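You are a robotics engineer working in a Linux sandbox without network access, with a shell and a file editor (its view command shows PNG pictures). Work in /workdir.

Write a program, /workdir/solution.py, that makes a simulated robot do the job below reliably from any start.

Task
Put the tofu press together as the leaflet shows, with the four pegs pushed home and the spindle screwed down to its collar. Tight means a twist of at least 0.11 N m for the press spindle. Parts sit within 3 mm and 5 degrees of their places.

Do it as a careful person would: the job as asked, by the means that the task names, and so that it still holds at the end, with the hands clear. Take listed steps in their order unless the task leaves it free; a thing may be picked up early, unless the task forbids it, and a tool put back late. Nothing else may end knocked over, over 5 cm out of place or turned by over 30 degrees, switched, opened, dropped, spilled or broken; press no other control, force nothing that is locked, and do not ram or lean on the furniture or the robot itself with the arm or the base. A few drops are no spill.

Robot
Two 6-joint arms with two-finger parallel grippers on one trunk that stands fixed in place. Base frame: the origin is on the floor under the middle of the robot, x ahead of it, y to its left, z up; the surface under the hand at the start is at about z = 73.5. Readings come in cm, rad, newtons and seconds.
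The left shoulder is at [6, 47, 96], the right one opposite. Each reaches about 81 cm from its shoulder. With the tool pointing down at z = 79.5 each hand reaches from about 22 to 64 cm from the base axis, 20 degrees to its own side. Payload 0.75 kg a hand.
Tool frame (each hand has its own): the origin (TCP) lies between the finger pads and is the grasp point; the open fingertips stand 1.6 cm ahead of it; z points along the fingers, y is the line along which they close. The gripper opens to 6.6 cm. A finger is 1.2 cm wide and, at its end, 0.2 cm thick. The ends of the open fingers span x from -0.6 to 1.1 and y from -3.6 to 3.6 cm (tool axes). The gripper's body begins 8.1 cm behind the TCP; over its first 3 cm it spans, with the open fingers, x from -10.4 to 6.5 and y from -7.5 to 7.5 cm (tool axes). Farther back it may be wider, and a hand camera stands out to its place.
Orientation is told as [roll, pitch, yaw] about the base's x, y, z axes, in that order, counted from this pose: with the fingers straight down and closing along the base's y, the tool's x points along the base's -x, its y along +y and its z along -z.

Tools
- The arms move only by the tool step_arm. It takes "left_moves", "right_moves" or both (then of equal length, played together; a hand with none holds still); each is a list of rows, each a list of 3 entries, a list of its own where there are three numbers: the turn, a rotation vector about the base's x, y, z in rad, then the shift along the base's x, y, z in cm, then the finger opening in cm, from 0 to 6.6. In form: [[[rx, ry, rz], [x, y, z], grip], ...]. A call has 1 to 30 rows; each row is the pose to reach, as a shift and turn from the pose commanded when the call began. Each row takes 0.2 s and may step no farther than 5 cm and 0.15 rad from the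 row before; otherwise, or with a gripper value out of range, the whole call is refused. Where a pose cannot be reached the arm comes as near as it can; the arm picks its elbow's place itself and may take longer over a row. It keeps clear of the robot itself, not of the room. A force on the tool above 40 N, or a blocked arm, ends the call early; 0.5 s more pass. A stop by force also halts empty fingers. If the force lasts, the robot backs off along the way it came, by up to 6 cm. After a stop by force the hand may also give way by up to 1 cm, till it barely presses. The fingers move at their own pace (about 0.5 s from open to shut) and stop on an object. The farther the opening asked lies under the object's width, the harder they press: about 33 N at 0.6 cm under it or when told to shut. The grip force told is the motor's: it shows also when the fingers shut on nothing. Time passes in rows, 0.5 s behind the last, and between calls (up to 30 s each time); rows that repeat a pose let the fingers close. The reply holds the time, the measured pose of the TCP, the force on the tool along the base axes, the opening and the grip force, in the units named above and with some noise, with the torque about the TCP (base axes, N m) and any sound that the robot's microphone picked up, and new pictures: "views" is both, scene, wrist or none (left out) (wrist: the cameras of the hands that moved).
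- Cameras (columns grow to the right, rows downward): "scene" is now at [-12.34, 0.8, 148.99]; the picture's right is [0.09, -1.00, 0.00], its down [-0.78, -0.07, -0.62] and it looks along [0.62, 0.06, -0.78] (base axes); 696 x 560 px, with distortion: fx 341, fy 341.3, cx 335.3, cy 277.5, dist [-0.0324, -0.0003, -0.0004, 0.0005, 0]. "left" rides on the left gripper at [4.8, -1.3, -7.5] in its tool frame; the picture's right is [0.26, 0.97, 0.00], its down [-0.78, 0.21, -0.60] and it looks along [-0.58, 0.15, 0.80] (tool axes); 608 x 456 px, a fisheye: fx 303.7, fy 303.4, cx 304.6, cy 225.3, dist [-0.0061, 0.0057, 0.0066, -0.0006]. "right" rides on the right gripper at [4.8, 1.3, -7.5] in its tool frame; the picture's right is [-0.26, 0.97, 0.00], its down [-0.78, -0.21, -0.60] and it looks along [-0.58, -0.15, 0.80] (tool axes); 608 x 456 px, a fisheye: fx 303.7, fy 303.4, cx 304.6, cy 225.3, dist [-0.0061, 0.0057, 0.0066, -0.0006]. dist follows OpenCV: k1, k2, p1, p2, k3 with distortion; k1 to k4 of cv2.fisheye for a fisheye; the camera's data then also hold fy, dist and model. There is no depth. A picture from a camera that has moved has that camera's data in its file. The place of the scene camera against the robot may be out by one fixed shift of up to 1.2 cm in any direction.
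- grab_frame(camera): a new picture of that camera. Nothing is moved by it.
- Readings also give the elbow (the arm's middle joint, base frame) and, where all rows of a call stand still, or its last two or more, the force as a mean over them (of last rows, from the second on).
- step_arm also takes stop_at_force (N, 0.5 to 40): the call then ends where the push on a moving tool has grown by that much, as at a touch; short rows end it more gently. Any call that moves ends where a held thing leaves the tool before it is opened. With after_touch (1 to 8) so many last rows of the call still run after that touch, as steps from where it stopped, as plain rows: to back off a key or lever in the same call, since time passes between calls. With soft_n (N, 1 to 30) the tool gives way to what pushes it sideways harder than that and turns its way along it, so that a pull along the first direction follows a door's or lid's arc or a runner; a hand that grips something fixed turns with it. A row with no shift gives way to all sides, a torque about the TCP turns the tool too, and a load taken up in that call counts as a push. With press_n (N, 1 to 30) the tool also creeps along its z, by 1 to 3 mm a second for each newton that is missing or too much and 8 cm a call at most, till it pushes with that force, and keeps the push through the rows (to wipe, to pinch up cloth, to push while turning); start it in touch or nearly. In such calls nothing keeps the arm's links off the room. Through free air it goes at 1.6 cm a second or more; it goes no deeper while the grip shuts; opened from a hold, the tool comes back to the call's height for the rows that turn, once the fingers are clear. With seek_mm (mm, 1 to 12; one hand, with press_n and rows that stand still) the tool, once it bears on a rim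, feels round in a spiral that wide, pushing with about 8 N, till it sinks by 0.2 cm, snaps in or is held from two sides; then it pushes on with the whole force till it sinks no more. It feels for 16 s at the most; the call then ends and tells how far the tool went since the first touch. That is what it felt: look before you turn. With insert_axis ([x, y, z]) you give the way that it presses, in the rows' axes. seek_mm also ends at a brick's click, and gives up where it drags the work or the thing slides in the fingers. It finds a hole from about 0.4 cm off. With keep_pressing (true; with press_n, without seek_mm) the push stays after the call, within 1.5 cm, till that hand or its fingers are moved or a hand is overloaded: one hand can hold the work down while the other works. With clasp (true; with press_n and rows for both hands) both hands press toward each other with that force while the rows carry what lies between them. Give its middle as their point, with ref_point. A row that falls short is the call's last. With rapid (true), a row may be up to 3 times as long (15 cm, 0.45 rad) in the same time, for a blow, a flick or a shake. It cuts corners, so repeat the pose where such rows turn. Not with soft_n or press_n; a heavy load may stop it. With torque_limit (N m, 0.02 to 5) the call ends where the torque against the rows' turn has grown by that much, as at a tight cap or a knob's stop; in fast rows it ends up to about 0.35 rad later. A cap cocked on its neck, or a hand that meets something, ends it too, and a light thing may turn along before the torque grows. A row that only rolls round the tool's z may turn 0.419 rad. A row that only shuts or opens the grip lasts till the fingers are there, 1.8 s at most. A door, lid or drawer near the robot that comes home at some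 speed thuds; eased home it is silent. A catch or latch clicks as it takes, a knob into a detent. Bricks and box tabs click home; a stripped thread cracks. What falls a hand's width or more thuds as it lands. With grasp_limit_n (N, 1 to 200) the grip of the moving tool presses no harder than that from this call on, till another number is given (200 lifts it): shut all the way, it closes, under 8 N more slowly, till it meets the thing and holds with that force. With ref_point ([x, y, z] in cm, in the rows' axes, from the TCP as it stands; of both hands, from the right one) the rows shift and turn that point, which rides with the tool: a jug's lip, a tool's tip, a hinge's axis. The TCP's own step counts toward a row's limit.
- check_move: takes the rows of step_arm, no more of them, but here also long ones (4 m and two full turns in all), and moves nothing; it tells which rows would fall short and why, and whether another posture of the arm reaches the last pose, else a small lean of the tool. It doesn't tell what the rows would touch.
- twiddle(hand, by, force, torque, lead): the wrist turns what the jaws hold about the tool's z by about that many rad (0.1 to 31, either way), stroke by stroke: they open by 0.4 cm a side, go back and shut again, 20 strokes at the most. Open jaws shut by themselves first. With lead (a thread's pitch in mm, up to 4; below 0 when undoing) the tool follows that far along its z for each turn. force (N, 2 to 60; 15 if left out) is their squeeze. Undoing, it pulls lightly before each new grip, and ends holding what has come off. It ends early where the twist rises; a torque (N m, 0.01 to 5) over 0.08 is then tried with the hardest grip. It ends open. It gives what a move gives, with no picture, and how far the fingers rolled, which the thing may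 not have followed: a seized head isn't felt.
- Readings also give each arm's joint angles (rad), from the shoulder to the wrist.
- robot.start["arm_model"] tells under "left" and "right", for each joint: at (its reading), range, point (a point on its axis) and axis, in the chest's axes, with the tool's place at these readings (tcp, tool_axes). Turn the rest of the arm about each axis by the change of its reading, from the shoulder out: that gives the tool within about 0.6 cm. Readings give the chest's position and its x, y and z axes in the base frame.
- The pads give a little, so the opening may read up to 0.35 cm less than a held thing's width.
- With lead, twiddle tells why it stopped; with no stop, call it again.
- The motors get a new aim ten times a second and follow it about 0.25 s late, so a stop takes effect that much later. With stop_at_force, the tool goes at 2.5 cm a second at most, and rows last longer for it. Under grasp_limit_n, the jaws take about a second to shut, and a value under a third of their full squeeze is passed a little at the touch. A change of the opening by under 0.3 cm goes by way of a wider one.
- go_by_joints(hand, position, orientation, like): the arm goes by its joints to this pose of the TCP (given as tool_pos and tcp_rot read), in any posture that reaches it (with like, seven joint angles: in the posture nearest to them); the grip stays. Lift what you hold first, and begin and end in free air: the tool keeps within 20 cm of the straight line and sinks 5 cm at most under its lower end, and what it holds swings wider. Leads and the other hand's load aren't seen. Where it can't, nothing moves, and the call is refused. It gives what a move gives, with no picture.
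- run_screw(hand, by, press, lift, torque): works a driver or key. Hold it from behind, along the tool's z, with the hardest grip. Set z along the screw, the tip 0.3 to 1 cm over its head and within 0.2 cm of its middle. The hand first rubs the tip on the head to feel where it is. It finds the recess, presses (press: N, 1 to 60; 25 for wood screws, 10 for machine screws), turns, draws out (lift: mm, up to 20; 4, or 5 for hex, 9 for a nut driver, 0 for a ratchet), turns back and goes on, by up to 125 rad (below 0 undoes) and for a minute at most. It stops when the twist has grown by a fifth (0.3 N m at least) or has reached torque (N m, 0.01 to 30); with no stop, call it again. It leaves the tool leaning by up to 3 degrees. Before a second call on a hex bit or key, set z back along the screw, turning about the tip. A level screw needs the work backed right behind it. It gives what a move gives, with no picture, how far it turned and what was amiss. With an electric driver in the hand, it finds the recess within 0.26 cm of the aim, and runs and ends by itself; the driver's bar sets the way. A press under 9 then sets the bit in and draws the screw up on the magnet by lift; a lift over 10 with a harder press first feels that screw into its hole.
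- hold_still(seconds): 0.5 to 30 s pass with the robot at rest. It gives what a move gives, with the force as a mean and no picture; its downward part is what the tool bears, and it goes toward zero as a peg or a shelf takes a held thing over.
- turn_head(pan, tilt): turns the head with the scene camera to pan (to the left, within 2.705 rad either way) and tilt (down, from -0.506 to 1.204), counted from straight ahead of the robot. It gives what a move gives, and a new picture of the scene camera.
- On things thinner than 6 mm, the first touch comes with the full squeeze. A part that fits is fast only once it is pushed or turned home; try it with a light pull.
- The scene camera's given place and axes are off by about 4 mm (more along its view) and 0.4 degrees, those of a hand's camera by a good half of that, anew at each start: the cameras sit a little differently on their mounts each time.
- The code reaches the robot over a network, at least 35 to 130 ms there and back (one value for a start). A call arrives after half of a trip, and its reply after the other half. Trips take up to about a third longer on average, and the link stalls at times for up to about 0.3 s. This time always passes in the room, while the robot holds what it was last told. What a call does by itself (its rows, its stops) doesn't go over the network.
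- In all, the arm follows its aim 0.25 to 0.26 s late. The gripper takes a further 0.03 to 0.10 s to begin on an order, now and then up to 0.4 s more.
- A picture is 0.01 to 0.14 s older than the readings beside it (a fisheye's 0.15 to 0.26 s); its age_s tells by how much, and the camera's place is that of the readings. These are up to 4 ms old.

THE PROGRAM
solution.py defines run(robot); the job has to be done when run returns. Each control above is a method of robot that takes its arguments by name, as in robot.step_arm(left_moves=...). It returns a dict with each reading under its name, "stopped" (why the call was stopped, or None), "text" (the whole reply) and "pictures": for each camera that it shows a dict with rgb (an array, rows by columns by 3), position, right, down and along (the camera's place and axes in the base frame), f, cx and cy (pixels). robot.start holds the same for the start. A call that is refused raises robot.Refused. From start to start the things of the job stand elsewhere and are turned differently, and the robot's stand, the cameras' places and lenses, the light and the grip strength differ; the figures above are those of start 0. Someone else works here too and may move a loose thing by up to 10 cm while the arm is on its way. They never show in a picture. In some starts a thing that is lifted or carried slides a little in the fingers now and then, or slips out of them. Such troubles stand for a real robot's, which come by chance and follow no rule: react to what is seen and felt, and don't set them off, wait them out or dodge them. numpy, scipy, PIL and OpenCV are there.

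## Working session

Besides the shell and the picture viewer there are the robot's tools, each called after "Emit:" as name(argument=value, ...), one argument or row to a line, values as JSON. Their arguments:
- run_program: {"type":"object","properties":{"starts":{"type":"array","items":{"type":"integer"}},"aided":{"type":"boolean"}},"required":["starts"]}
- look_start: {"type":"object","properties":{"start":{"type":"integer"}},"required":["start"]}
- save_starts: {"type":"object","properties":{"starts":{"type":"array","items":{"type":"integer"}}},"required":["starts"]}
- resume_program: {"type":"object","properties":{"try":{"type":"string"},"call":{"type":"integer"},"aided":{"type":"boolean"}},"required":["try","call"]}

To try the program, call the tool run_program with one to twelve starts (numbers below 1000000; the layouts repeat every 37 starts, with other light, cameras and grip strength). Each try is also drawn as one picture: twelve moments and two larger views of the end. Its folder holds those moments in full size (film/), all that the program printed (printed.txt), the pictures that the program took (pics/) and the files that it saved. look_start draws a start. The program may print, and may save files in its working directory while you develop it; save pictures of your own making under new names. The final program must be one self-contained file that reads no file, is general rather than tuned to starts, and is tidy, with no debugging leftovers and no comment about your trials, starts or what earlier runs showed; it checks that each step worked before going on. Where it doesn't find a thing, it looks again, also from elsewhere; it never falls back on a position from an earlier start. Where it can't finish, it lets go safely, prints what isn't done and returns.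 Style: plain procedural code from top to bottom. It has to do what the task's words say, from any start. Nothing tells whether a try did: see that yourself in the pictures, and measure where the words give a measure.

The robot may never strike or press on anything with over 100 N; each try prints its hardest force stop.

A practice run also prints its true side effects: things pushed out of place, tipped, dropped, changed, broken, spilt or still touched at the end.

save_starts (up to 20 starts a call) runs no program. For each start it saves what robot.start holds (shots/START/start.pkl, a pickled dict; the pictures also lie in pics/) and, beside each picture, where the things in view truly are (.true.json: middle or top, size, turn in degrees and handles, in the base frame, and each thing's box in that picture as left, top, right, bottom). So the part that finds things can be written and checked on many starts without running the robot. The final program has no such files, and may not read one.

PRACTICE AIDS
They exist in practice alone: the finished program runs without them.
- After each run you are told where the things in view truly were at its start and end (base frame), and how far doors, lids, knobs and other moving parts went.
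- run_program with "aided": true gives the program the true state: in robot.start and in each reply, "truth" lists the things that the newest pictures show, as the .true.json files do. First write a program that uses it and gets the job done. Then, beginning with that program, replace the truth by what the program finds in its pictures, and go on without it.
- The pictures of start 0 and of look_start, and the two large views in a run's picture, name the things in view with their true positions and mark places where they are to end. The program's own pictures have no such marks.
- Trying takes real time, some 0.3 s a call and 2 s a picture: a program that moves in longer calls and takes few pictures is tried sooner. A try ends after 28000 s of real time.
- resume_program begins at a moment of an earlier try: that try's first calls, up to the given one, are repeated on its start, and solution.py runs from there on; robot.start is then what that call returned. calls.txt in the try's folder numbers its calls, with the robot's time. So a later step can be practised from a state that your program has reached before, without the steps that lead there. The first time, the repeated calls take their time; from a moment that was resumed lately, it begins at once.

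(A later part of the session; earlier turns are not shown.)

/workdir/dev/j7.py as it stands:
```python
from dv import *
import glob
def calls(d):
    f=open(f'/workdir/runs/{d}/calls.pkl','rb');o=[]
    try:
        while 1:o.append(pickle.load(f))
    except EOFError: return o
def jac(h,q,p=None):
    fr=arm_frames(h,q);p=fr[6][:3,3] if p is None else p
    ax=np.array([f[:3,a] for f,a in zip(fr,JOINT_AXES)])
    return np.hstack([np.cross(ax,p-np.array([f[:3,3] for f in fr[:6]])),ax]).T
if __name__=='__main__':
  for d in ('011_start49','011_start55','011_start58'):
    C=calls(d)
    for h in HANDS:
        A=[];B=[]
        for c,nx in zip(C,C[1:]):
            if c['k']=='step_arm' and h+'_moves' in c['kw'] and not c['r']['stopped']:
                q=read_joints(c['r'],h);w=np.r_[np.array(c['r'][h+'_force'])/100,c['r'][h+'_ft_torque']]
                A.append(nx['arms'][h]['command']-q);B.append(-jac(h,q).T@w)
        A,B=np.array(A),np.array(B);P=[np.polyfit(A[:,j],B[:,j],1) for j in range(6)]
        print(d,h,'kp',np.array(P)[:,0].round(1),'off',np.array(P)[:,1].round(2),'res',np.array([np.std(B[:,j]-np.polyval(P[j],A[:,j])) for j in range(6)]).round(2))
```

```bash
cd /workdir/dev; cat sm.py; python sm.py '013*'
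```

```text
"""compact trace of a run: one line per job"""
import re,sys,glob
for d in sys.argv[1:]:
  for f in sorted(glob.glob(f'/workdir/runs/{d}/log.txt')):
    print('==',f.split('/')[-2]);o='';last=''
    for l in open(f):
        w=l.split()
        if len(w)<3 or not w[0].isdigit(): continue
        m=re.search(r'mis\[([^\]]*)\]',l);m=[float(x) for x in m[1].split()] if m else None
        if w[2]=='JOB':
            if not o.endswith(':'): print(o)
            o=f"{w[0]} t{float(w[1]):.0f} {w[3][:3]} {' '.join(w[4:])}:"
        elif w[2]=='GRIP': o+=' G'+w[3][0]+re.search(r'tilt (\d+)',l)[1]
        elif w[2]=='PRINT': o+=' !'+' '.join(w[3:]).split(':',1)[-1][:34].replace(' the ',' ')
        elif w[2]=='REGAIN' and w[-1]=='True' and '-r' in sys.argv: o+=' R'+w[3][:3]
        elif w[2]=='SLID': o+=' SLID'+w[3]
        elif w[2]=='END': o+=' '+' '.join(w[2:])
        elif w[2].startswith('line_up'): o+='.';last='L'
        elif w[2].endswith('start_in'): last='S'
        elif w[2].endswith('rub'): o+='~';last='r'
        elif w[2].startswith('push_home'): last='P'
        elif w[2].startswith('centre'): last='C'
        elif w[2].startswith('place.glide'): last='^'
        elif w[2].startswith('get_clear'): last='='
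        elif w[2].endswith('tighten'): last='T'+'!'*(w[-1]=='STOPPED')
        elif w[2]=='LOOK' and last:
            if m: o+=(f"{10*(m[0]**2+m[1]**2)**.5:.1f} " if last=='L' else f"{last}{m[2]:.2f} " if last!='^' else '^')
            last=''
    print(o)
== 013_start103

25 t37 fit left upright: Gr60=6.27 .....0.6 S3.00 P2.11 P0.33 P0.00 =0.02 
71 t95 fit right upright: Gr50=6.37 ...0.4 S2.98 P2.03 P0.41 P-0.01 =0.03 
113 t142 fit lower left peg: Gr0 Gl42=7.46 ....1.1 S4.18 P3.23 P2.23 P1.21 P0.29 P0.03 =0.03 
180 t219 fit lower right peg: Gl44 Gr43=7.16 ..1.0 S4.03 P2.95 P1.95 P0.89 P0.03 P0.02 =0.03 
247 t298 fit left slat: Gr30=3.50 ....0.4 S0.56 P0.07 =0.03 
285 t349 fit right slat: Gr30=3.53 .....1.0 ..0.9 S0.50 P0.05 =0.04 
325 t391 fit far long side: Gl39=3.10 ...0.4 S0.07 P0.03 =0.02 
359 t431 fit near long side: Gl19=3.05 ....0.4 S0.37 P0.19 ~r0.00 P0.00 =-0.00 
405 t490 fit left short side: Gl39=8.07 .....0.8 ...0.3 S5.29 P4.33 P2.74 P1.18 P-0.01 =0.03 
459 t545 fit right short side: Gl0 Gr40=8.62 .....1.5 ...0.7 S5.31 P4.54 P2.98 P1.43 P-0.00 =0.01 
536 t631 fit lid: Gl29=6.84 ...0.9 .0.5 S3.79 P3.14 P1.60 P0.13 P0.02 C0.12 C0.29 =0.02 
595 t686 fit block: Gr29=3.00 ..0.7 S0.41 P0.06 C0.06 C0.07 C0.07 =0.04 
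643 t736 fit beam: Gl39=7.23 ....0.4 S4.11 P3.04 P1.46 P0.05 P0.07 =0.08 
692 t789 fit upper left peg: Gr0 Gl77=6.36 ..0.4 .0.3 S3.56 ~r3.09 P2.20 P1.29 P0.41 P-0.03 =0.05 
759 t861 fit upper right peg: Gr0 Gl79=6.18 ..1.2 S3.46 P2.74 P2.23 P1.52 P1.29 ~r0.89 P0.09 =0.30 
843 t971 fit spindle: Gr40=7.77 ...0.5 S4.58 P3.53 P2.04 P2.05 =2.02 
886 t1016 tig spindle: Gl40T1.97  Gl40T1.85  Gl40T1.78  Gl40T1.68  Gl40T1.61  Gl40T1.53  Gl40T1.41  Gl40T1.35  Gl40T1.26  Gl40T1.21  Gl40T1.07  Gl40T1.00  Gl40T0.94  Gl40T0.85  Gl40T0.75  Gl40T0.67  Gl40T0.59  Gl40T0.52  Gl40T0.43 
1033 t1232 fit upper left peg: Gl32 ! peg is out of reach ! peg is out of reach ! peg is out of reach ! peg is out of reach ! peg is out of reach ! peg is out of reach ! peg is out of reach ! peg is out of reach
1110 t1570 fit upper left peg: ! peg is out of reach ! peg is out of reach ! peg is out of reach ! peg is out of reach ! peg is out of reach ! peg is out of reach ! peg is out of reach ! peg is out of reach
1146 t1826 fit upper left peg: ! peg is out of reach ! peg is out of reach ! peg is out of reach ! peg is out of reach ! peg is out of reach ! peg is out of reach ! peg is out of reach ! peg is out of reach
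1195 t2099 fit upper left peg: ! peg is out of reach ! peg is out of reach ! peg is out of reach ! peg is out of reach SLIDpeg ! peg is out of reach ! peg is out of reach END 15 wall 12154 cpu 8414
== 013_start37

25 t40 fit left upright: Gr69 Gl37=3.63 ..0.7 S2.89 P1.79 P0.11 P0.05 =0.03 
86 t136 fit right upright: Gr30=6.06 .....0.7 ....1.9 ....0.0 S3.03 P1.98 P0.37 P0.05 =0.04 
144 t195 fit lower left peg: Gr0 Gl41=7.29 ...0.2 S4.25 P3.29 P2.37 P1.37 P0.49 P0.02 =0.05 
212 t280 fit lower right peg: Gr0 Gl69=6.94 .....1.1 S4.16 P3.20 P2.29 P1.31 P0.60 P0.06 =0.05 
279 t363 fit left slat: Gr0 Gl30=3.07 ....1.0 ...0.4 S0.55 P0.02 =0.03 
344 t455 fit right slat: Gr0 Gl30=3.28 .....2.0 ....1.3 S0.58 P0.03 =0.04 
411 t546 fit far long side: Gl19 ! long side has slipped out of  Gl29=2.38 ....0.5 S0.14 P-0.07 =-0.05 
463 t609 fit near long side: Gl10=3.26 .....0.6 ..0.6 S0.18 P0.01 =0.03 
520 t691 fit left short side: Gl39=8.19 .....1.7 ....3.4 ....1.8 S5.37 P4.48 P3.11 P3.09 ~r3.09 P3.07 ~r3.06 P3.06 ~r3.05 P3.07 ~r3.03 .....2.2 ....0.8 S5.39 P4.34 P2.56 P0.88 P0.20 P0.23 ~r0.33 P0.44 ~r0.57 P0.75 ~r0.94 P1.41 ~r2.28 .....0.4 ....0.9 S5.36 P4.38 P2.92 P3.11 ~r3.12 .....1.8 ...0.3 S5.46 P4.45 P3.65 P3.74 ~r3.73 P3.84 ~r3.69 P3.86 ~r3.71 P3.89 ~r3.72  ! it does not go in=8.24  Gr77 Gl45=8.64 ...0.4 S5.33 P4.22 P3.21 P2.93 ~r3.03 P2.71 ~r2.76 P2.64 ~r2.73 P2.70 ~r2.73 .....0.5 S5.42 P4.44 P3.09 P2.88 ~r2.91 P2.87 ~r2.91 P2.84 ~r2.90 P3.20 ~r3.42 .....0.3 S5.47 P4.51 P3.51 P3.59 ~r3.55 P3.82 ~r3.65 P3.99 ~r4.05 P4.49 ~r4.26 ....1.0 ....0.5 S5.35 P4.23 P4.06 ~r4.09 P4.19 ~r4.17 P4.28 ~r4.25 P4.44 ~r4.31  ! it does not go in=8.33  Gr54 Gl26=8.73 .....1.5 ....0.6 S5.07 P4.10 P3.01 P2.87 ~r2.92 P2.74 ~r2.79 P2.81 ~r2.78 P2.75 ~r2.76 .....1.8 ....2.0 ....0.9 S5.29 P4.19 P3.02 P2.90 ~r2.89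 P2.91 ~r2.88 P2.70 ~r2.82 P2.68 ~r2.81 ....0.1 S5.49 P4.63 P3.48 P2.79 P3.03 ~r3.20 P3.23 ~r3.24 P3.24 ~r3.39 P3.41 ~r3.56 .....0.6 S5.89 ~r5.63 P5.01 P4.66 P4.20 P4.78 ~r4.69 P4.78 ~r4.77 P4.80 ~r4.72 P4.89 ~r4.77  ! it does not go in=9.62  Gr52 Gl75=8.78 .....1.3 ....1.3 S5.35 P4.41 P2.71 P2.67 ~r2.72 P2.66 ~r2.70 P2.64 ~r2.69 P2.65 ~r2.69 .....1.2 ....0.9 S5.36 P4.23 P2.74 P2.61 ~r2.72 P2.61 ~r2.73 P2.60 ~r2.65 P2.60 ~r2.67 ...0.7 S5.46 P4.52 P2.94 P1.87 P1.69 ~r1.87 P1.69 ~r1.87 P1.67 ~r1.75 P1.67 ~r1.76 .....0.9 ....0.4 S5.37 P4.56 P2.83 P1.64 P0.92  ! it does not go in=10.76 .....1.2 ....1.5 ....1.0 S5.42 P4.40 P2.62 P1.79 P1.70 ~r1.74 P0.92 ..0.6 S5.47 P4.66  END 8 wall 5579 cpu 535
== 013_start38

25 t40 fet slat 2: Gr40 SLIDslat
76 t148 fit left upright: Gr80=6.27 .....1.7 ....0.2 S3.19 P2.23 P1.27 P0.03 =0.05 
131 t224 fit right upright: Gr50=6.09 .....1.4 ....1.8 ....1.2 S3.10 P2.13 P0.38 P0.01 =0.03 
189 t289 fit lower left peg: Gr0 Gl65=7.33 ..1.8 ..1.7 S3.95 P2.93 P1.87 P0.91 P0.05 P0.04 =0.06 
258 t375 fit lower right peg: Gr0 Gl71=7.24 .....0.9 S4.32 ~r4.01 P3.10 P2.21 P1.37 P0.45 P-0.01 =0.01 
330 t466 fit left slat: Gr39=3.48 ..0.8 ....0.9 S0.36 P0.04 =0.03 
373 t525 fit right slat: Gr39 ! slat has slipped out of r ! it is not to be seen ! it is not to be seen ! it is not to be seen ! it is not to be seen ! it is not to be seen ! it is not to be seen ! it is not to be seen
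525 t779 wit withdrawing: ! right slat, far long side, near l END 5 wall 1362 cpu 109
== 013_start59

25 t36 fit left upright: Gr79=6.22 .....1.0 ...1.3 S3.01 P2.31 P1.14 P0.27 P0.25 ~r0.06 P0.02 =0.02 
89 t110 fit right upright: Gr29=5.85 ....1.1 ....1.5 S3.03 P2.02 P0.29 P0.04 =0.04 
140 t157 fit lower left peg: Gr0 Gl53=7.76 .....1.2 ....2.2 ....2.1 S4.15 P3.08 P1.96 P0.72 P0.03 =0.08 
219 t242 fit lower right peg: Gr0 Gl71=7.14 .....0.7 S4.26 P3.69 P2.84 P1.99 P1.20 P0.50 P0.10 =0.15 
307 t361 fit left slat: Gr40=3.75 .....1.1 ....1.6 ..0.8 S0.47 P0.04 =0.01 
357 t418 fit right slat: Gr30=3.81 .....0.9 ....1.8 ....0.5 S0.65 P0.05 =0.03 
406 t469 fit far long side: Gl29=2.43 .....2.9 ...0.2 S0.63 ~r0.63 ....1.0 ....0.9 S0.05 P0.03 =0.02 
486 t572 fit near long side: Gl10=3.31 .....0.2 S0.05 P-0.00 =-0.00 
523 t620 fit left short side: Gl39=8.33 .....1.5 ....1.9 ....1.1 S5.50 P4.59 P2.99 P1.43 P0.04 =0.03 
586 t683 fit right short side: Gl39=8.59 ....0.4 S5.36 P4.66 P2.89 P0.95 P0.00 =0.04 
634 t732 fit lid: Gl20=6.98 .....1.5 ....1.8 ...0.8 S3.55 P2.61 P0.93 P0.03 C0.05 C0.06 C0.07 C0.04 =0.01 
707 t796 fit block: Gr29=3.73 ....0.6 ...0.6 S0.36 P0.06 =0.05 
751 t854 fit beam: Gl19=7.24 .....1.0 ....0.9 S4.05 P2.75 P0.93 P0.13 =0.11 
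805 t919 fit upper left peg: Gr0 Gl80=6.35 .....3.2 ..0.5 S3.34 P2.72 P1.71 P0.96 P0.04 P0.01 =0.10 
876 t997 fit upper right peg: Gr0 Gl51=6.23 ....0.7 S3.33 P2.43 P1.52 P1.00 P-0.00 P-0.03 =0.06 
943 t1079 fit spindle: Gr40=8.12 ....0.4 S4.14 P3.17 P2.06 =2.04 
998 t1150 tig spindle: Gl30T1.93  Gl29T1.90  Gl30T1.80  Gl29T1.74  Gl30T1.65  Gl29T1.56  Gl29T1.48  Gl29T1.40  Gl29T1.31  Gl30T1.25  Gl29T1.14  Gl29T1.05  Gl29T0.99  Gl29T0.86  Gl29T0.83  Gl30T0.74  Gl29T0.64  Gl30T0.54  Gl30T0.49  Gl30T0.37 
1196 t1473 tig spindle: Gl30T0.34  Gl30T0.19  Gl30T0.15  Gl30T0.03  Gl30T!-0.00  Gl30T!0.00 
1250 t1568 fit upper right peg: Gr37 ! peg has slipped out of ri ! it is not to be seen ! it is not to be seen ! it is not to be seen ! it is not to be seen ! it is not to be seen ! it is not to be seen ! it is not to be seen
1422 t1995 fit upper left peg: ! peg is out of reach ! peg is out of reach ! peg is out of reach ! peg is out of reach ! peg is out of reach ! peg is out of reach ! peg is out of reach ! peg is out of reach
1452 t2072 fit lower right peg: ! zero-size array to reduction oper ! zero-size array to reduction oper ! zero-size array to reduction oper ! zero-size array to reduction oper ! zero-size array to reduction oper ! zero-size array to reduction oper ! zero-size array to reduction oper ! zero-size array to reduction oper
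1482 t2137 fit lower left peg: ! right hand missed peg=5.28  ! right hand missed peg=5.31  ! right hand missed peg=5.35  ! right hand missed peg=5.47  ! right hand missed peg=5.47  ! right hand missed peg=5.48  END 12 wall 4705 cpu 559
== 013_start73

25 t38 fit left upright: Gr60 Gl81=6.66 .....2.6 .0.3 S3.18 P2.20 P0.50 P0.03 =0.03 
88 t121 fit right upright: Gr69=6.11 ...1.2 ....1.0 S3.03 P2.12 P0.66 P0.01 =0.00 
139 t172 fit lower left peg: Gr0 Gl32=6.98 ...1.0 S3.98 P2.96 P1.96 P0.95 P0.02 P0.02 =0.04 
207 t254 fit lower right peg: Gr0 Gl66=7.05 ..1.3 S4.31 ~r3.85 P2.99 P2.11 P1.34 P0.48 P0.01 =0.02 
275 t328 fit left slat: ! slat has moved Gr29 Gl43=3.63 ....1.0 ....1.6 ....0.2 S0.44 P0.03 =0.05 
349 t422 fit right slat: Gr0 Gr39 Gl78=3.07 .....0.6 S0.45 P0.03 =0.03 
426 t534 fit far long side: Gl29=3.00 ...0.4 S0.38 P0.02 =0.00 
461 t581 fit near long side: Gl10=3.30 ..0.5 S0.35 P0.01 =0.01 
495 t625 fit left short side: Gl20=8.65 ....0.2 S5.40 P4.41 P2.81 P1.26 P0.01 =0.03 
542 t667 fit right short side: Gl49 Gr73=8.50 .....5.2 ....3.6 ....1.8  ! right arm cannot reach Gl60 ! grasp does not suit yet ! there is no room to set short Gr34 ! grasp does not suit yet ! grasp does not suit yet Gl10 Gl0 Gl9 Gl0 Gl0 Gl0 Gl0 Gl0 Gl0 Gl9 Gl0 Gl0 Gl0 Gl0 Gl0 Gl10 Gl9 Gl19 Gl0 Gl9 Gl0 Gl10 Gl10
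1151 t2114 wit withdrawing: ! left short side, right short side END 9 wall 5184 cpu 2016
== 013_start78

25 t43 dra making room: Gl10 SLIDbed
77 t148 fet upright 2: Gr79
99 t184 fet slat 1: Gr0 Gr19 Gr30
166 t296 fet spindle: Gr60
188 t330 fit left upright: Gr70 Gl81=5.95 ...0.4 S3.04 P2.05 P0.51 P0.06 =0.09 
247 t400 fit right upright: Gr30=6.04 .....0.1 S2.81 P1.81 P0.29 P0.04 =0.04 
291 t444 fit lower left peg: Gr0 Gl40=7.29 ..0.8 S4.04 P3.04 P2.07 P1.02 P0.05 P0.04 =0.04 
356 t520 fit lower right peg: Gr0 Gl70=6.98 ...1.0 S4.32 ~r3.96 P3.04 P2.06 P1.14 P0.26 P0.02 =0.05 
428 t609 fit left slat: Gr0 Gr10 Gl39=3.59 .....0.9 .0.3 S0.41 P0.05 =0.02 
506 t704 fit right slat: SLIDslat Gr40=3.19 ..0.3 S0.45 P0.04 =0.02 
567 t789 fit far long side: Gl20=3.18 ....0.3 S0.20 P0.02 =0.02 
603 t833 fit near long side: Gl10=2.79 ...0.4 S0.14 P-0.00 =0.01 
640 t884 fit left short side: Gl20=8.50 .....1.0 .0.2 S5.41 P4.44 P2.67 P0.92 P0.03 =0.03 
691 t929 fit right short side: Gl59 Gr39=8.09 ...0.4 S5.43 P4.44 P2.83 P1.35 P0.10 =0.03 
753 t1013 fit lid: Gl19=7.14 ..0.5 S3.86 P2.99 P1.21 P0.04 C0.06 C0.06 C0.05 C0.06 =0.06 
812 t1072 fit block: Gr29=3.64 ....0.5 ..0.3 S0.32 P0.10 =0.06 
854 t1124 fit beam: Gl49=7.09 ....0.1 S4.00 P3.14 P1.58 P0.17 P0.12 =0.11 
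904 t1181 fit upper left peg: Gr0 Gl71=6.29 ...0.9 ...0.8 S3.23 P2.19 P1.19 P0.21 P0.01 =0.08 
971 t1254 fit upper right peg: Gr0 Gl57=6.30 ...0.6 ..0.2 S3.75 ~r3.41 P2.62 P1.80 P1.04 P0.20 P-0.04 =0.12 
1045 t1340 fit spindle: Gr50=7.44 ...0.4 S4.69 P3.60 P2.04 P2.04 =2.02 
1089 t1386 tig spindle: Gl30T1.88  Gl29T1.84  Gl29T1.79  Gl29T1.70  Gl30T1.62  Gl29T1.54  Gl29T1.47  Gl29T1.37  Gl29T1.27  Gl29T1.20  Gl29T1.11  Gl29T1.05  Gl29T0.92  Gl29T0.86  Gl29T0.75  Gl29T0.68  Gl29T0.61  Gl29T0.49  Gl29T0.43 
1274 t1686 tig spindle: Gl30T0.32  Gl29T0.23  Gl29T0.20  Gl29T0.11  Gl29T0.04  Gl30T!0.02  Gl29T!0.00 
1394 t1908 wit withdrawing: !The press is put together. END 16 wall 3597 cpu 231
```

```bash
cd /workdir/dev; W=230 ./lg 013_start59 1140 1300 | grep -v "tighten\|GRIP left spindle\|Traceback" | head -120
```

```text
1140 1379.3 LOOK r 0.1s bed:19/0.60 lid:13/0.53 block:12/0.36 peg 3:28/0.60 bed [-8.43 0.02 89.84] mis[-0.2 0.39 0.48][4.5 1.5 7.3]
1141 1380.6 poke.glide r n3 e[0.02 0.04 0.05] F[-1.3,0.2,-5.7] mis[-0.2 0.39 0.48][4.5 1.5 7.3]
1142 1381.6 poke.glide r n2 e[-0.08 0.03 0.04] F[-3.9,-7.3,3.4] mis[-0.2 0.39 0.48][4.5 1.5 7.3]
1144 1382.3 LOOK r 0.1s bed:26/0.69 block:11/0.52 peg 3:24/0.71 bed [-8.43 0.03 89.84] mis[-0.18 0.42 0.49][4.9 1.6 7.3]
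1145 1384.4 poke.glide r n7 e[-0.11 0.1 0.06] F[-4.7,-7.7,3.2] mis[-0.18 0.42 0.49][4.9 1.6 7.3]
1146 1386.0 poke.glide r n5 e[0.23 -0.15 0.1] F[4.6,8.4,-6.2] mis[-0.2 0.46 0.][4.9 1.6 7.3]
1147 1387.2 poke.glide r n3 e[0.17 0.09 0.05] F[4.4,8.8,-5.9] mis[-0.2 0.46 0.][4.9 1.6 7.3]
1149 1387.9 REGAIN peg 3 True
1149 1387.9 LOOK r 0.5s bed:24/0.70 short side 1:11/0.50 peg 3:29/0.73 bed [-8.41 0.04 89.82] mis[-0.33 0.33 -0.28][4.5 3. 7.4]
1149 1387.9 JOB inspect upper left peg
1150 1391.3 look_at.travel l n11 e[0.02 0.06 0.03] F[-12.1,16.7,-5.2] w6.58
1152 1392.1 REGAIN peg 2 True
1152 1392.1 LOOK l 0.6s bed:81/0.78 peg 1:10/0.73 peg 2:32/0.72 peg 3:39/0.74 peg 4:14/0.47 bed [-8.44 0.04 89.8] 
1152 1392.1 JOB fit_part upper left peg
1153 1399.4 travel.travel r n26 e[-0.02 -0.21 0.13] F[0.2,2.9,-6.0] mis[-0.23 0.03 0.84][1. 3.6 -0.]
1154 1403.2 poke.travel l n16 e[-0.03 0.06 -0.13] F[2.9,-7.5,-5.6] mis[-0.23 0.03 0.84][1. 3.6 -0.]
1156 1404.0 LOOK l 0.1s peg 2:26/0.69 bed [-8.44 0.04 89.79] mis[-0.22 0. 0.82][0.9 4.3 -0.]
1157 1405.3 poke.glide l n3 e[0.04 -0.02 -0.02] F[-2.9,4.7,3.6] mis[-0.22 0. 0.82][0.9 4.3 -0.]
1158 1406.3 poke.glide l n2 e[-0.05 0.05 0.02] F[-2.8,6.2,4.8] mis[-0.22 0. 0.82][0.9 4.3 -0.]
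1160 1407.0 LOOK l 0.1s peg 2:15/0.80 bed [-8.44 0.04 89.84] mis[-0.24 -0. 0.83][0.7 4.7 0.]
1161 1409.3 poke.glide l n8 e[-0.1 0.03 -0.03] F[-4.9,7.1,3.5] mis[-0.24 -0. 0.83][0.7 4.7 0.]
1162 1411.1 poke.glide l n6 e[-0.03 0.04 0.02] F[4.6,-7.3,-5.2] mis[-0.31 0.01 0.][0.7 4.7 0.]
1163 1412.3 poke.glide l n3 e[-0.11 -0.02 0.01] F[4.6,-8.6,-5.5] mis[-0.31 0.01 0.][0.7 4.7 0.]
1165 1413.0 REGAIN peg 2 True
1165 1413.0 LOOK l 0.5s peg 2:24/0.79 bed [-8.43 0.03 89.71] mis[-0.31 -0.2 -0.27][-2.5 5.3 0.1]
1165 1413.0 JOB inspect lower right peg
1167 1421.9 look_at.travel r n34 e[-0.04 0.14 -0.15] F[-5.8,-4.6,3.4] w6.6
1169 1422.7 REGAIN peg 4 True
1169 1422.7 LOOK r 0.5s bed:151/0.71 peg 4:32/0.62 bed [-8.44 0.07 89.94] 
1169 1422.7 JOB inspect lower left peg
1171 1432.2 look_at.travel l n38 e[0.19 0.23 -0.14] F[3.0,-0.5,2.7] w6.6
1173 1432.9 REGAIN peg 1 True
1173 1432.9 LOOK l 0.4s bed:132/0.75 peg 1:26/0.77 bed [-8.45 0.05 89.99] 
1173 1432.9 JOB fit_part lower left peg
1174 1440.2 poke.travel l n28 e[-0.08 -0.15 0.23] F[0.2,1.0,2.8] mis[-0.17 0.01 0.28][0.6 2.5 -0.3]
1176 1441.0 LOOK l 0.1s bed:93/0.69 long side 1:19/0.49 bed [-8.45 0.05 90.03] mis[-0.17 0.02 0.28][0.9 2.9 -0.3]
1177 1442.3 poke.glide l n3 e[-0.03 0.15 -0.13] F[-3.2,6.7,4.7] mis[-0.17 0.02 0.28][0.9 2.9 -0.3]
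1178 1443.2 poke.glide l n2 e[-0.02 0.02 -0.04] F[-4.1,6.1,5.6] mis[-0.17 0.02 0.28][0.9 2.9 -0.3]
1180 1444.0 LOOK l 0.1s bed:89/0.71 bed [-8.45 0.05 90.04] mis[-0.16 0.03 0.28][1. 2.8 -0.3]
1181 1445.9 poke.glide l n6 e[-0.37 -0.22 -0.] F[-7.5,6.9,5.9] mis[-0.16 0.03 0.28][1. 2.8 -0.3]
1182 1447.1 poke.glide l n3 e[-0.46 -0.27 -0.03] F[-8.8,8.6,7.8] mis[-0.16 0.03 0.28][1. 2.8 -0.3]
1183 1448.2 poke.glide l n3 e[-0.44 -0.27 -0.02] F[-3.3,0.2,1.6] mis[-0.16 0.03 0.28][1. 2.8 -0.3]
1184 1449.6 poke.glide l n4 e[-0.03 -0.09 -0.1] F[4.8,-5.5,-7.0] mis[-0.18 0.04 0.][1. 2.8 -0.3]
1185 1450.8 poke.glide l n3 e[-0.1 -0.11 0.03] F[4.2,-6.7,-6.7] mis[-0.18 0.04 0.][1. 2.8 -0.3]
1187 1451.6 LOOK l 0.1s bed:88/0.70 long side 1:15/0.51 bed [-8.46 0.05 90.13] mis[-0.18 0.04 -0.][1. 2.8 -0.3]
1187 1451.6 JOB inspect upper right peg
1188 1458.2 look_at.travel r n27 e[0.29 0. 0.51] F[-13.3,-6.1,-3.0] w6.6
1190 1459.0 REGAIN peg 3 True
1190 1459.0 LOOK r 0.6s bed:149/0.65 peg 2:14/0.60 peg 3:43/0.71 peg 4:18/0.65 bed [-8.45 0.05 90.07] 
1190 1459.0 JOB inspect upper left peg
1191 1465.1 look_at.travel l n22 e[-0.17 -0.02 -0.24] F[-10.7,7.7,-4.2] w6.58
1193 1465.9 REGAIN peg 2 True
1193 1465.9 LOOK l 0.5s bed:39/0.65 peg 1:10/0.77 peg 2:36/0.74 bed [-8.44 0.04 89.99] 
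1193 1465.9 JOB inspect lower right peg
1194 1472.0 look_at.travel r n23 e[-0.11 -0.23 -0.47] F[-1.1,-0.4,3.0] w6.6
1196 1472.7 REGAIN peg 4 True
1196 1472.7 LOOK r 0.5s bed:124/0.76 peg 4:32/0.75 bed [-8.44 0.04 90.04] 
1198 1483.1 reach_for.travel l n16 e[0.1 -0.15 0.2] F[-9.8,13.4,-4.0] mis[0.01 0.05 0.39][0.5 -0.3 -1.8]
1200 1483.9 LOOK l 0.1s bed:45/0.71 spindle:92/0.60 bed [-8.44 0.04 90.01] mis[0.03 0.02 0.34][0.4 -0.4 -2.7]
1201 1485.4 reach_for.settle l n4 e[-0.08 0.17 -0.12] F[1.6,-2.2,4.4] mis[0.03 0.02 0.34][0.4 -0.4 -2.7]
1202 1486.8 reach_for.settle l n4 e[0.1 0.01 0.13] F[1.7,-1.8,3.7] mis[0.03 0.02 0.34][0.4 -0.4 -2.7]
1203 1487.8 reach_for.glide l n2 e[0.04 -0.07 -0.07] F[-10.4,11.3,-2.5] mis[0.03 0.02 0.34][0.4 -0.4 -2.7]
1205 1488.5 LOOK l 0.1s bed:38/0.70 spindle:100/0.52 bed [-8.44 0.04 90.05] mis[0.05 0.01 0.34][0.3 -0.6 -3.3]
1206 1489.7 reach_for.glide l n2 e[-0.01 0.03 -0.03] F[-11.3,12.9,-1.6] mis[0.05 0.01 0.34][0.3 -0.6 -3.3]
1211 1497.3 REGAIN spindle True
1211 1497.3 LOOK l 0.6s bed:14/0.80 upright 1:20/0.47 spindle:84/0.46 bed [-8.42 0.1 89.9] mis[-0.11 0.13 0.34][2.1 -0.1 -4.4]
1218 1508.8 LOOK l 0.1s bed:13/0.84 upright 1:19/0.50 spindle:91/0.53 bed [-8.44 0.1 89.96] mis[0.04 0.05 0.19][0.7 -0.5 7.5]
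1225 1527.3 REGAIN spindle False
1225 1527.3 LOOK l 0.4s bed:15/0.83 spindle:84/0.48 bed [-8.45 0.1 89.85] mis[-0.08 0.01 0.15][0.7 -0.4 0.5]
1232 1546.7 LOOK l 0.1s bed:15/0.79 spindle:87/0.56 bed [-8.41 0.07 89.79] mis[0.1 0.06 0.03][0.8 -0.9 -2.1]
1235 1551.8 TEXT stopped in row 3 (left hand): the torque grew by the amount asked; the commanded pose is now the measured one
1238 1554.2 LOOK l 0.1s bed:59/0.69 spindle:101/0.55 peg 2:12/0.48 bed [-8.48 0.09 90.01] mis[0.04 0.06 -0.][0.2 -0.6 -5.4]
1242 1558.9 TEXT stopped in row 3 (left hand): the torque grew by the amount asked; the commanded pose is now the measured one
1245 1561.3 LOOK l 0.1s bed:64/0.76 spindle:97/0.57 peg 2:11/0.49 bed [-8.47 0.08 89.91] mis[0.04 0.04 0.][0.1 -0.6 -5.8]
1247 1563.6 get_clear.glide l n3 e[0.25 -0.23 -0.37] F[0.2,-0.1,-5.1] mis[0.04 0.04 0.][0.1 -0.6 -5.8]
1247 1563.6 JOB inspect upper right peg
1248 1567.4 look_at.travel r n15 e[0.08 0.05 0.44] F[-14.0,-9.8,-3.5] w6.6
1250 1568.1 REGAIN peg 3 True
1250 1568.1 LOOK r 0.6s bed:39/0.81 peg 3:37/0.76 peg 4:11/0.76 bed [-8.44 0.06 89.94] 
1250 1568.1 JOB fit_part upper right peg
1252 1578.2 poke.travel r n33 e[-0.22 -0.09 -0.28] F[-1.1,-4.2,2.8] mis[-0.3 0.41 0.26][3.7 3.4 7.4]
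1254 1578.9 LOOK r 0.1s bed:10/0.60 lid:16/0.51 peg 3:26/0.69 bed [-8.45 0.04 89.94] mis[-0.35 0.35 0.28][4. 3.3 7.4]
1255 1580.2 poke.glide r n3 e[0.11 0.17 0.15] F[-3.7,-6.5,2.8] mis[-0.35 0.35 0.28][4. 3.3 7.4]
1256 1581.2 poke.glide r n2 e[0.07 -0.02 0.15] F[-4.3,-6.5,4.5] mis[-0.35 0.35 0.28][4. 3.3 7.4]
1258 1582.0 LOOK r 0.1s peg 3:18/0.75 bed [-8.44 0.04 89.92] mis[-0.39 0.36 0.29][4.2 3.4 7.4]
1259 1583.9 poke.glide r n6 e[-0.04 0.25 0.1] F[-3.6,-6.3,3.3] mis[-0.39 0.36 0.29][4.2 3.4 7.4]
1260 1585.7 poke.glide r n6 e[0.03 -0.07 0.04] F[3.5,8.8,-5.8] mis[-0.4 0.38 0.][4.2 3.4 7.4]
1261 1586.8 poke.glide r n3 e[0.07 -0.06 0.] F[3.9,8.0,-6.3] mis[-0.4 0.38 0.][4.2 3.4 7.4]
1263 1587.6 REGAIN peg 3 True
1263 1587.6 LOOK r 0.5s short side 1:11/0.45 peg 3:20/0.80 bed [-8.42 -0.03 89.91] mis[-0.26 0.28 -0.77][6.2 2.1 7.3]
1264 1606.0 reach_for.travel r n26 e[-0.31 0.11 0.18] F[7.5,6.9,-0.7] mis[-0.26 0.28 -0.77][6.2 2.1 7.3]
1266 1606.8 REGAIN peg 3 True
1266 1606.8 LOOK r 0.7s bed:92/0.76 peg 2:11/0.48 peg 3:48/0.70 peg 4:26/0.74 bed [-8.4 -0.03 89.92] mis[-0.19 0.28 0.1][4. 1.9 7.3]
1267 1608.9 reach_for.settle r n4 e[0.17 -0.06 0.07] F[0.3,1.6,3.5] mis[-0.19 0.28 0.1][4. 1.9 7.3]
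1268 1609.9 reach_for.glide r n2 e[0.12 0.08 0.13] F[-7.2,-5.4,0.9] mis[-0.19 0.28 0.1][4. 1.9 7.3]
1270 1610.6 LOOK r 0.2s bed:76/0.75 peg 3:45/0.71 peg 4:26/0.80 bed [-8.41 -0.02 89.9] mis[-0.17 0.29 0.1][3.8 1.9 7.3]
1271 1611.8 reach_for.glide r n2 e[0.18 -0.03 0.13] F[-7.5,-5.7,1.6] mis[-0.17 0.29 0.1][3.8 1.9 7.3]
1272 1612.6 reach_for.glide r n1 e[-0.1 -0.08 -0.1] F[3.3,0.7,0.4] mis[-0.17 0.29 0.1][3.8 1.9 7.3]
1274 1614.9 GRIP right peg 3 w 1.4 1.6 at [0. 0.6 6.45] z [-0. -1. 0.] tilt 37 off [0.31 0. -0.02 -0. 0.01 0.]
1275 1616.3 draw_out.glide r n4 e[1.39 -0.91 0.44] F[12.3,3.2,-0.9] mis[0.97 1.24 3.42][15.3 -13.5 -7.]
1278 1617.0 REGAIN bed False
1278 1617.0 REGAIN beam False
1278 1617.0 REGAIN long side 1 False
1278 1617.0 REGAIN short side 2 False
1278 1617.0 REGAIN lid False
1278 1617.0 REGAIN upright 1 False
1278 1617.0 REGAIN upright 2 False
1278 1617.0 REGAIN spindle False
1278 1617.0 REGAIN block False
1278 1617.0 REGAIN peg 3 False
1278 1617.0 REGAIN peg 4 False
1278 1617.0 LOOK lr 9.2s mat:26/0.51 bed:88/0.18 beam:150/0.22 long side 1:52/0.40 short side 1:17/0.44 short side 2:54/0.19 lid:39/0.23 upright 1:85/0.20 upright 2:55/0.40 spindle:147/0.15 block:35/0.39 peg 2:40/0.58 peg 3:75/0.3
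1279 1627.7 get_clear.glide r n4 e[-0.47 -0. -1.99] F[3.1,3.5,-17.0] mis[-0.14 2.65 3.68][12.1 -13.1 -5.3]
1280 1636.1 TEXT stopped in row 21 (right hand): the held thing left the tool; the commanded pose is now the measured one
1280 1636.1 PRINT upper right peg: the peg has slipped out of the right hand
1284 1636.8 REGAIN bed False
1284 1636.8 REGAIN beam False
1284 1636.8 REGAIN long side 1 False
1284 1636.8 REGAIN short side 1 False
1284 1636.8 REGAIN short side 2 False
```

```bash
cd /workdir/dev; cat q13.py q14.py
```

```text
from j7 import *
for d in sys.argv[1:]:
  for d in sorted(os.path.basename(p) for p in glob.glob(f'/workdir/runs/{d}')):
    last={};out={}
    for c in calls(d):
        T=c['r'].get('truth') or []
        T=T['things'] if isinstance(T,dict) else T
        b=[t for t in T if t['name']=='press bed']
        if not b: continue
        B=shift(b[0]['centre'])@turn(Z,np.radians(b[0]['yaw']));fl=B[0,1]<0;B=B@turn(Z,PI*fl)
        for t in T:
            if t['name']=='locking peg':
                p=at(inv(B),np.array([t['centre']]))[0]
                if abs(abs(p[0])-11.5)<.5 and abs(p[1]+1)<.7:
                    k=('U' if p[2]>8 else 'L')+('r' if p[0]>0 else 'l');v=(round(-.6-p[1],1),round((t['yaw']-b[0]['yaw']+45)%90-45),t.get('tilt'))
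                    if k not in last or abs(v[0]-last[k][0])>.15 or abs(v[1]-last[k][1])>1: out.setdefault(k,[]).append(f"{c['n']}:{v[0]:.1f}/{v[1]}");last[k]=v;ex=t
    for k,v in out.items(): print(d[-2:],k,' '.join(v)[:420])
print(ex)
from j7 import *
for d in sys.argv[1:]:
  for d in sorted(os.path.basename(p) for p in glob.glob(f'/workdir/runs/{d}')):
    out={}
    for c in calls(d):
        T=c['r'].get('truth') or []
        b=[t for t in T if t['name']=='press bed']
        if not b or c['k']!='grab_frame' or min(c['arms'][h]['grip'] for h in HANDS)==0: continue
        B=shift(b[0]['centre'])@turn(Z,np.radians(b[0]['yaw']));fl=B[0,1]<0;B=B@turn(Z,PI*fl)
        for t in T:
            if t['name']=='locking peg':
                p=at(inv(B),np.array([t['centre']]))[0]
                if abs(abs(p[0])-11.5)<.5 and abs(p[1]+.7)<.25:
                    k=('U' if p[2]>8 else 'L')+('r' if p[0]>0 else 'l');r=np.radians(t.get('tilt',0));H=np.ptp(t.get('foot_top_z',[0,0]))
                    out.setdefault(k,[]).append((np.degrees(r),(t['yaw']-b[0]['yaw']+45)%90-45,np.degrees((H-1.6*(abs(np.cos(r))+abs(np.sin(r))))/6.8),t['centre'][2]))
    state(d)
    for k,v in out.items():
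        l=dict(U='upper',L='lower')[k[0]]+dict(r=' right',l=' left')[k[1]]+' peg'
        print(d[-2:],k,len(v),'roll,yaw,droop,z',np.median(v,0).round(1),np.percentile(np.array(v)[:,2],[10,90]).round(1),'est',np.degrees((inv(bed_frame())@pose_of(FITTED[l]))[[0,2],2]).round(1) if l in FITTED else '')
```

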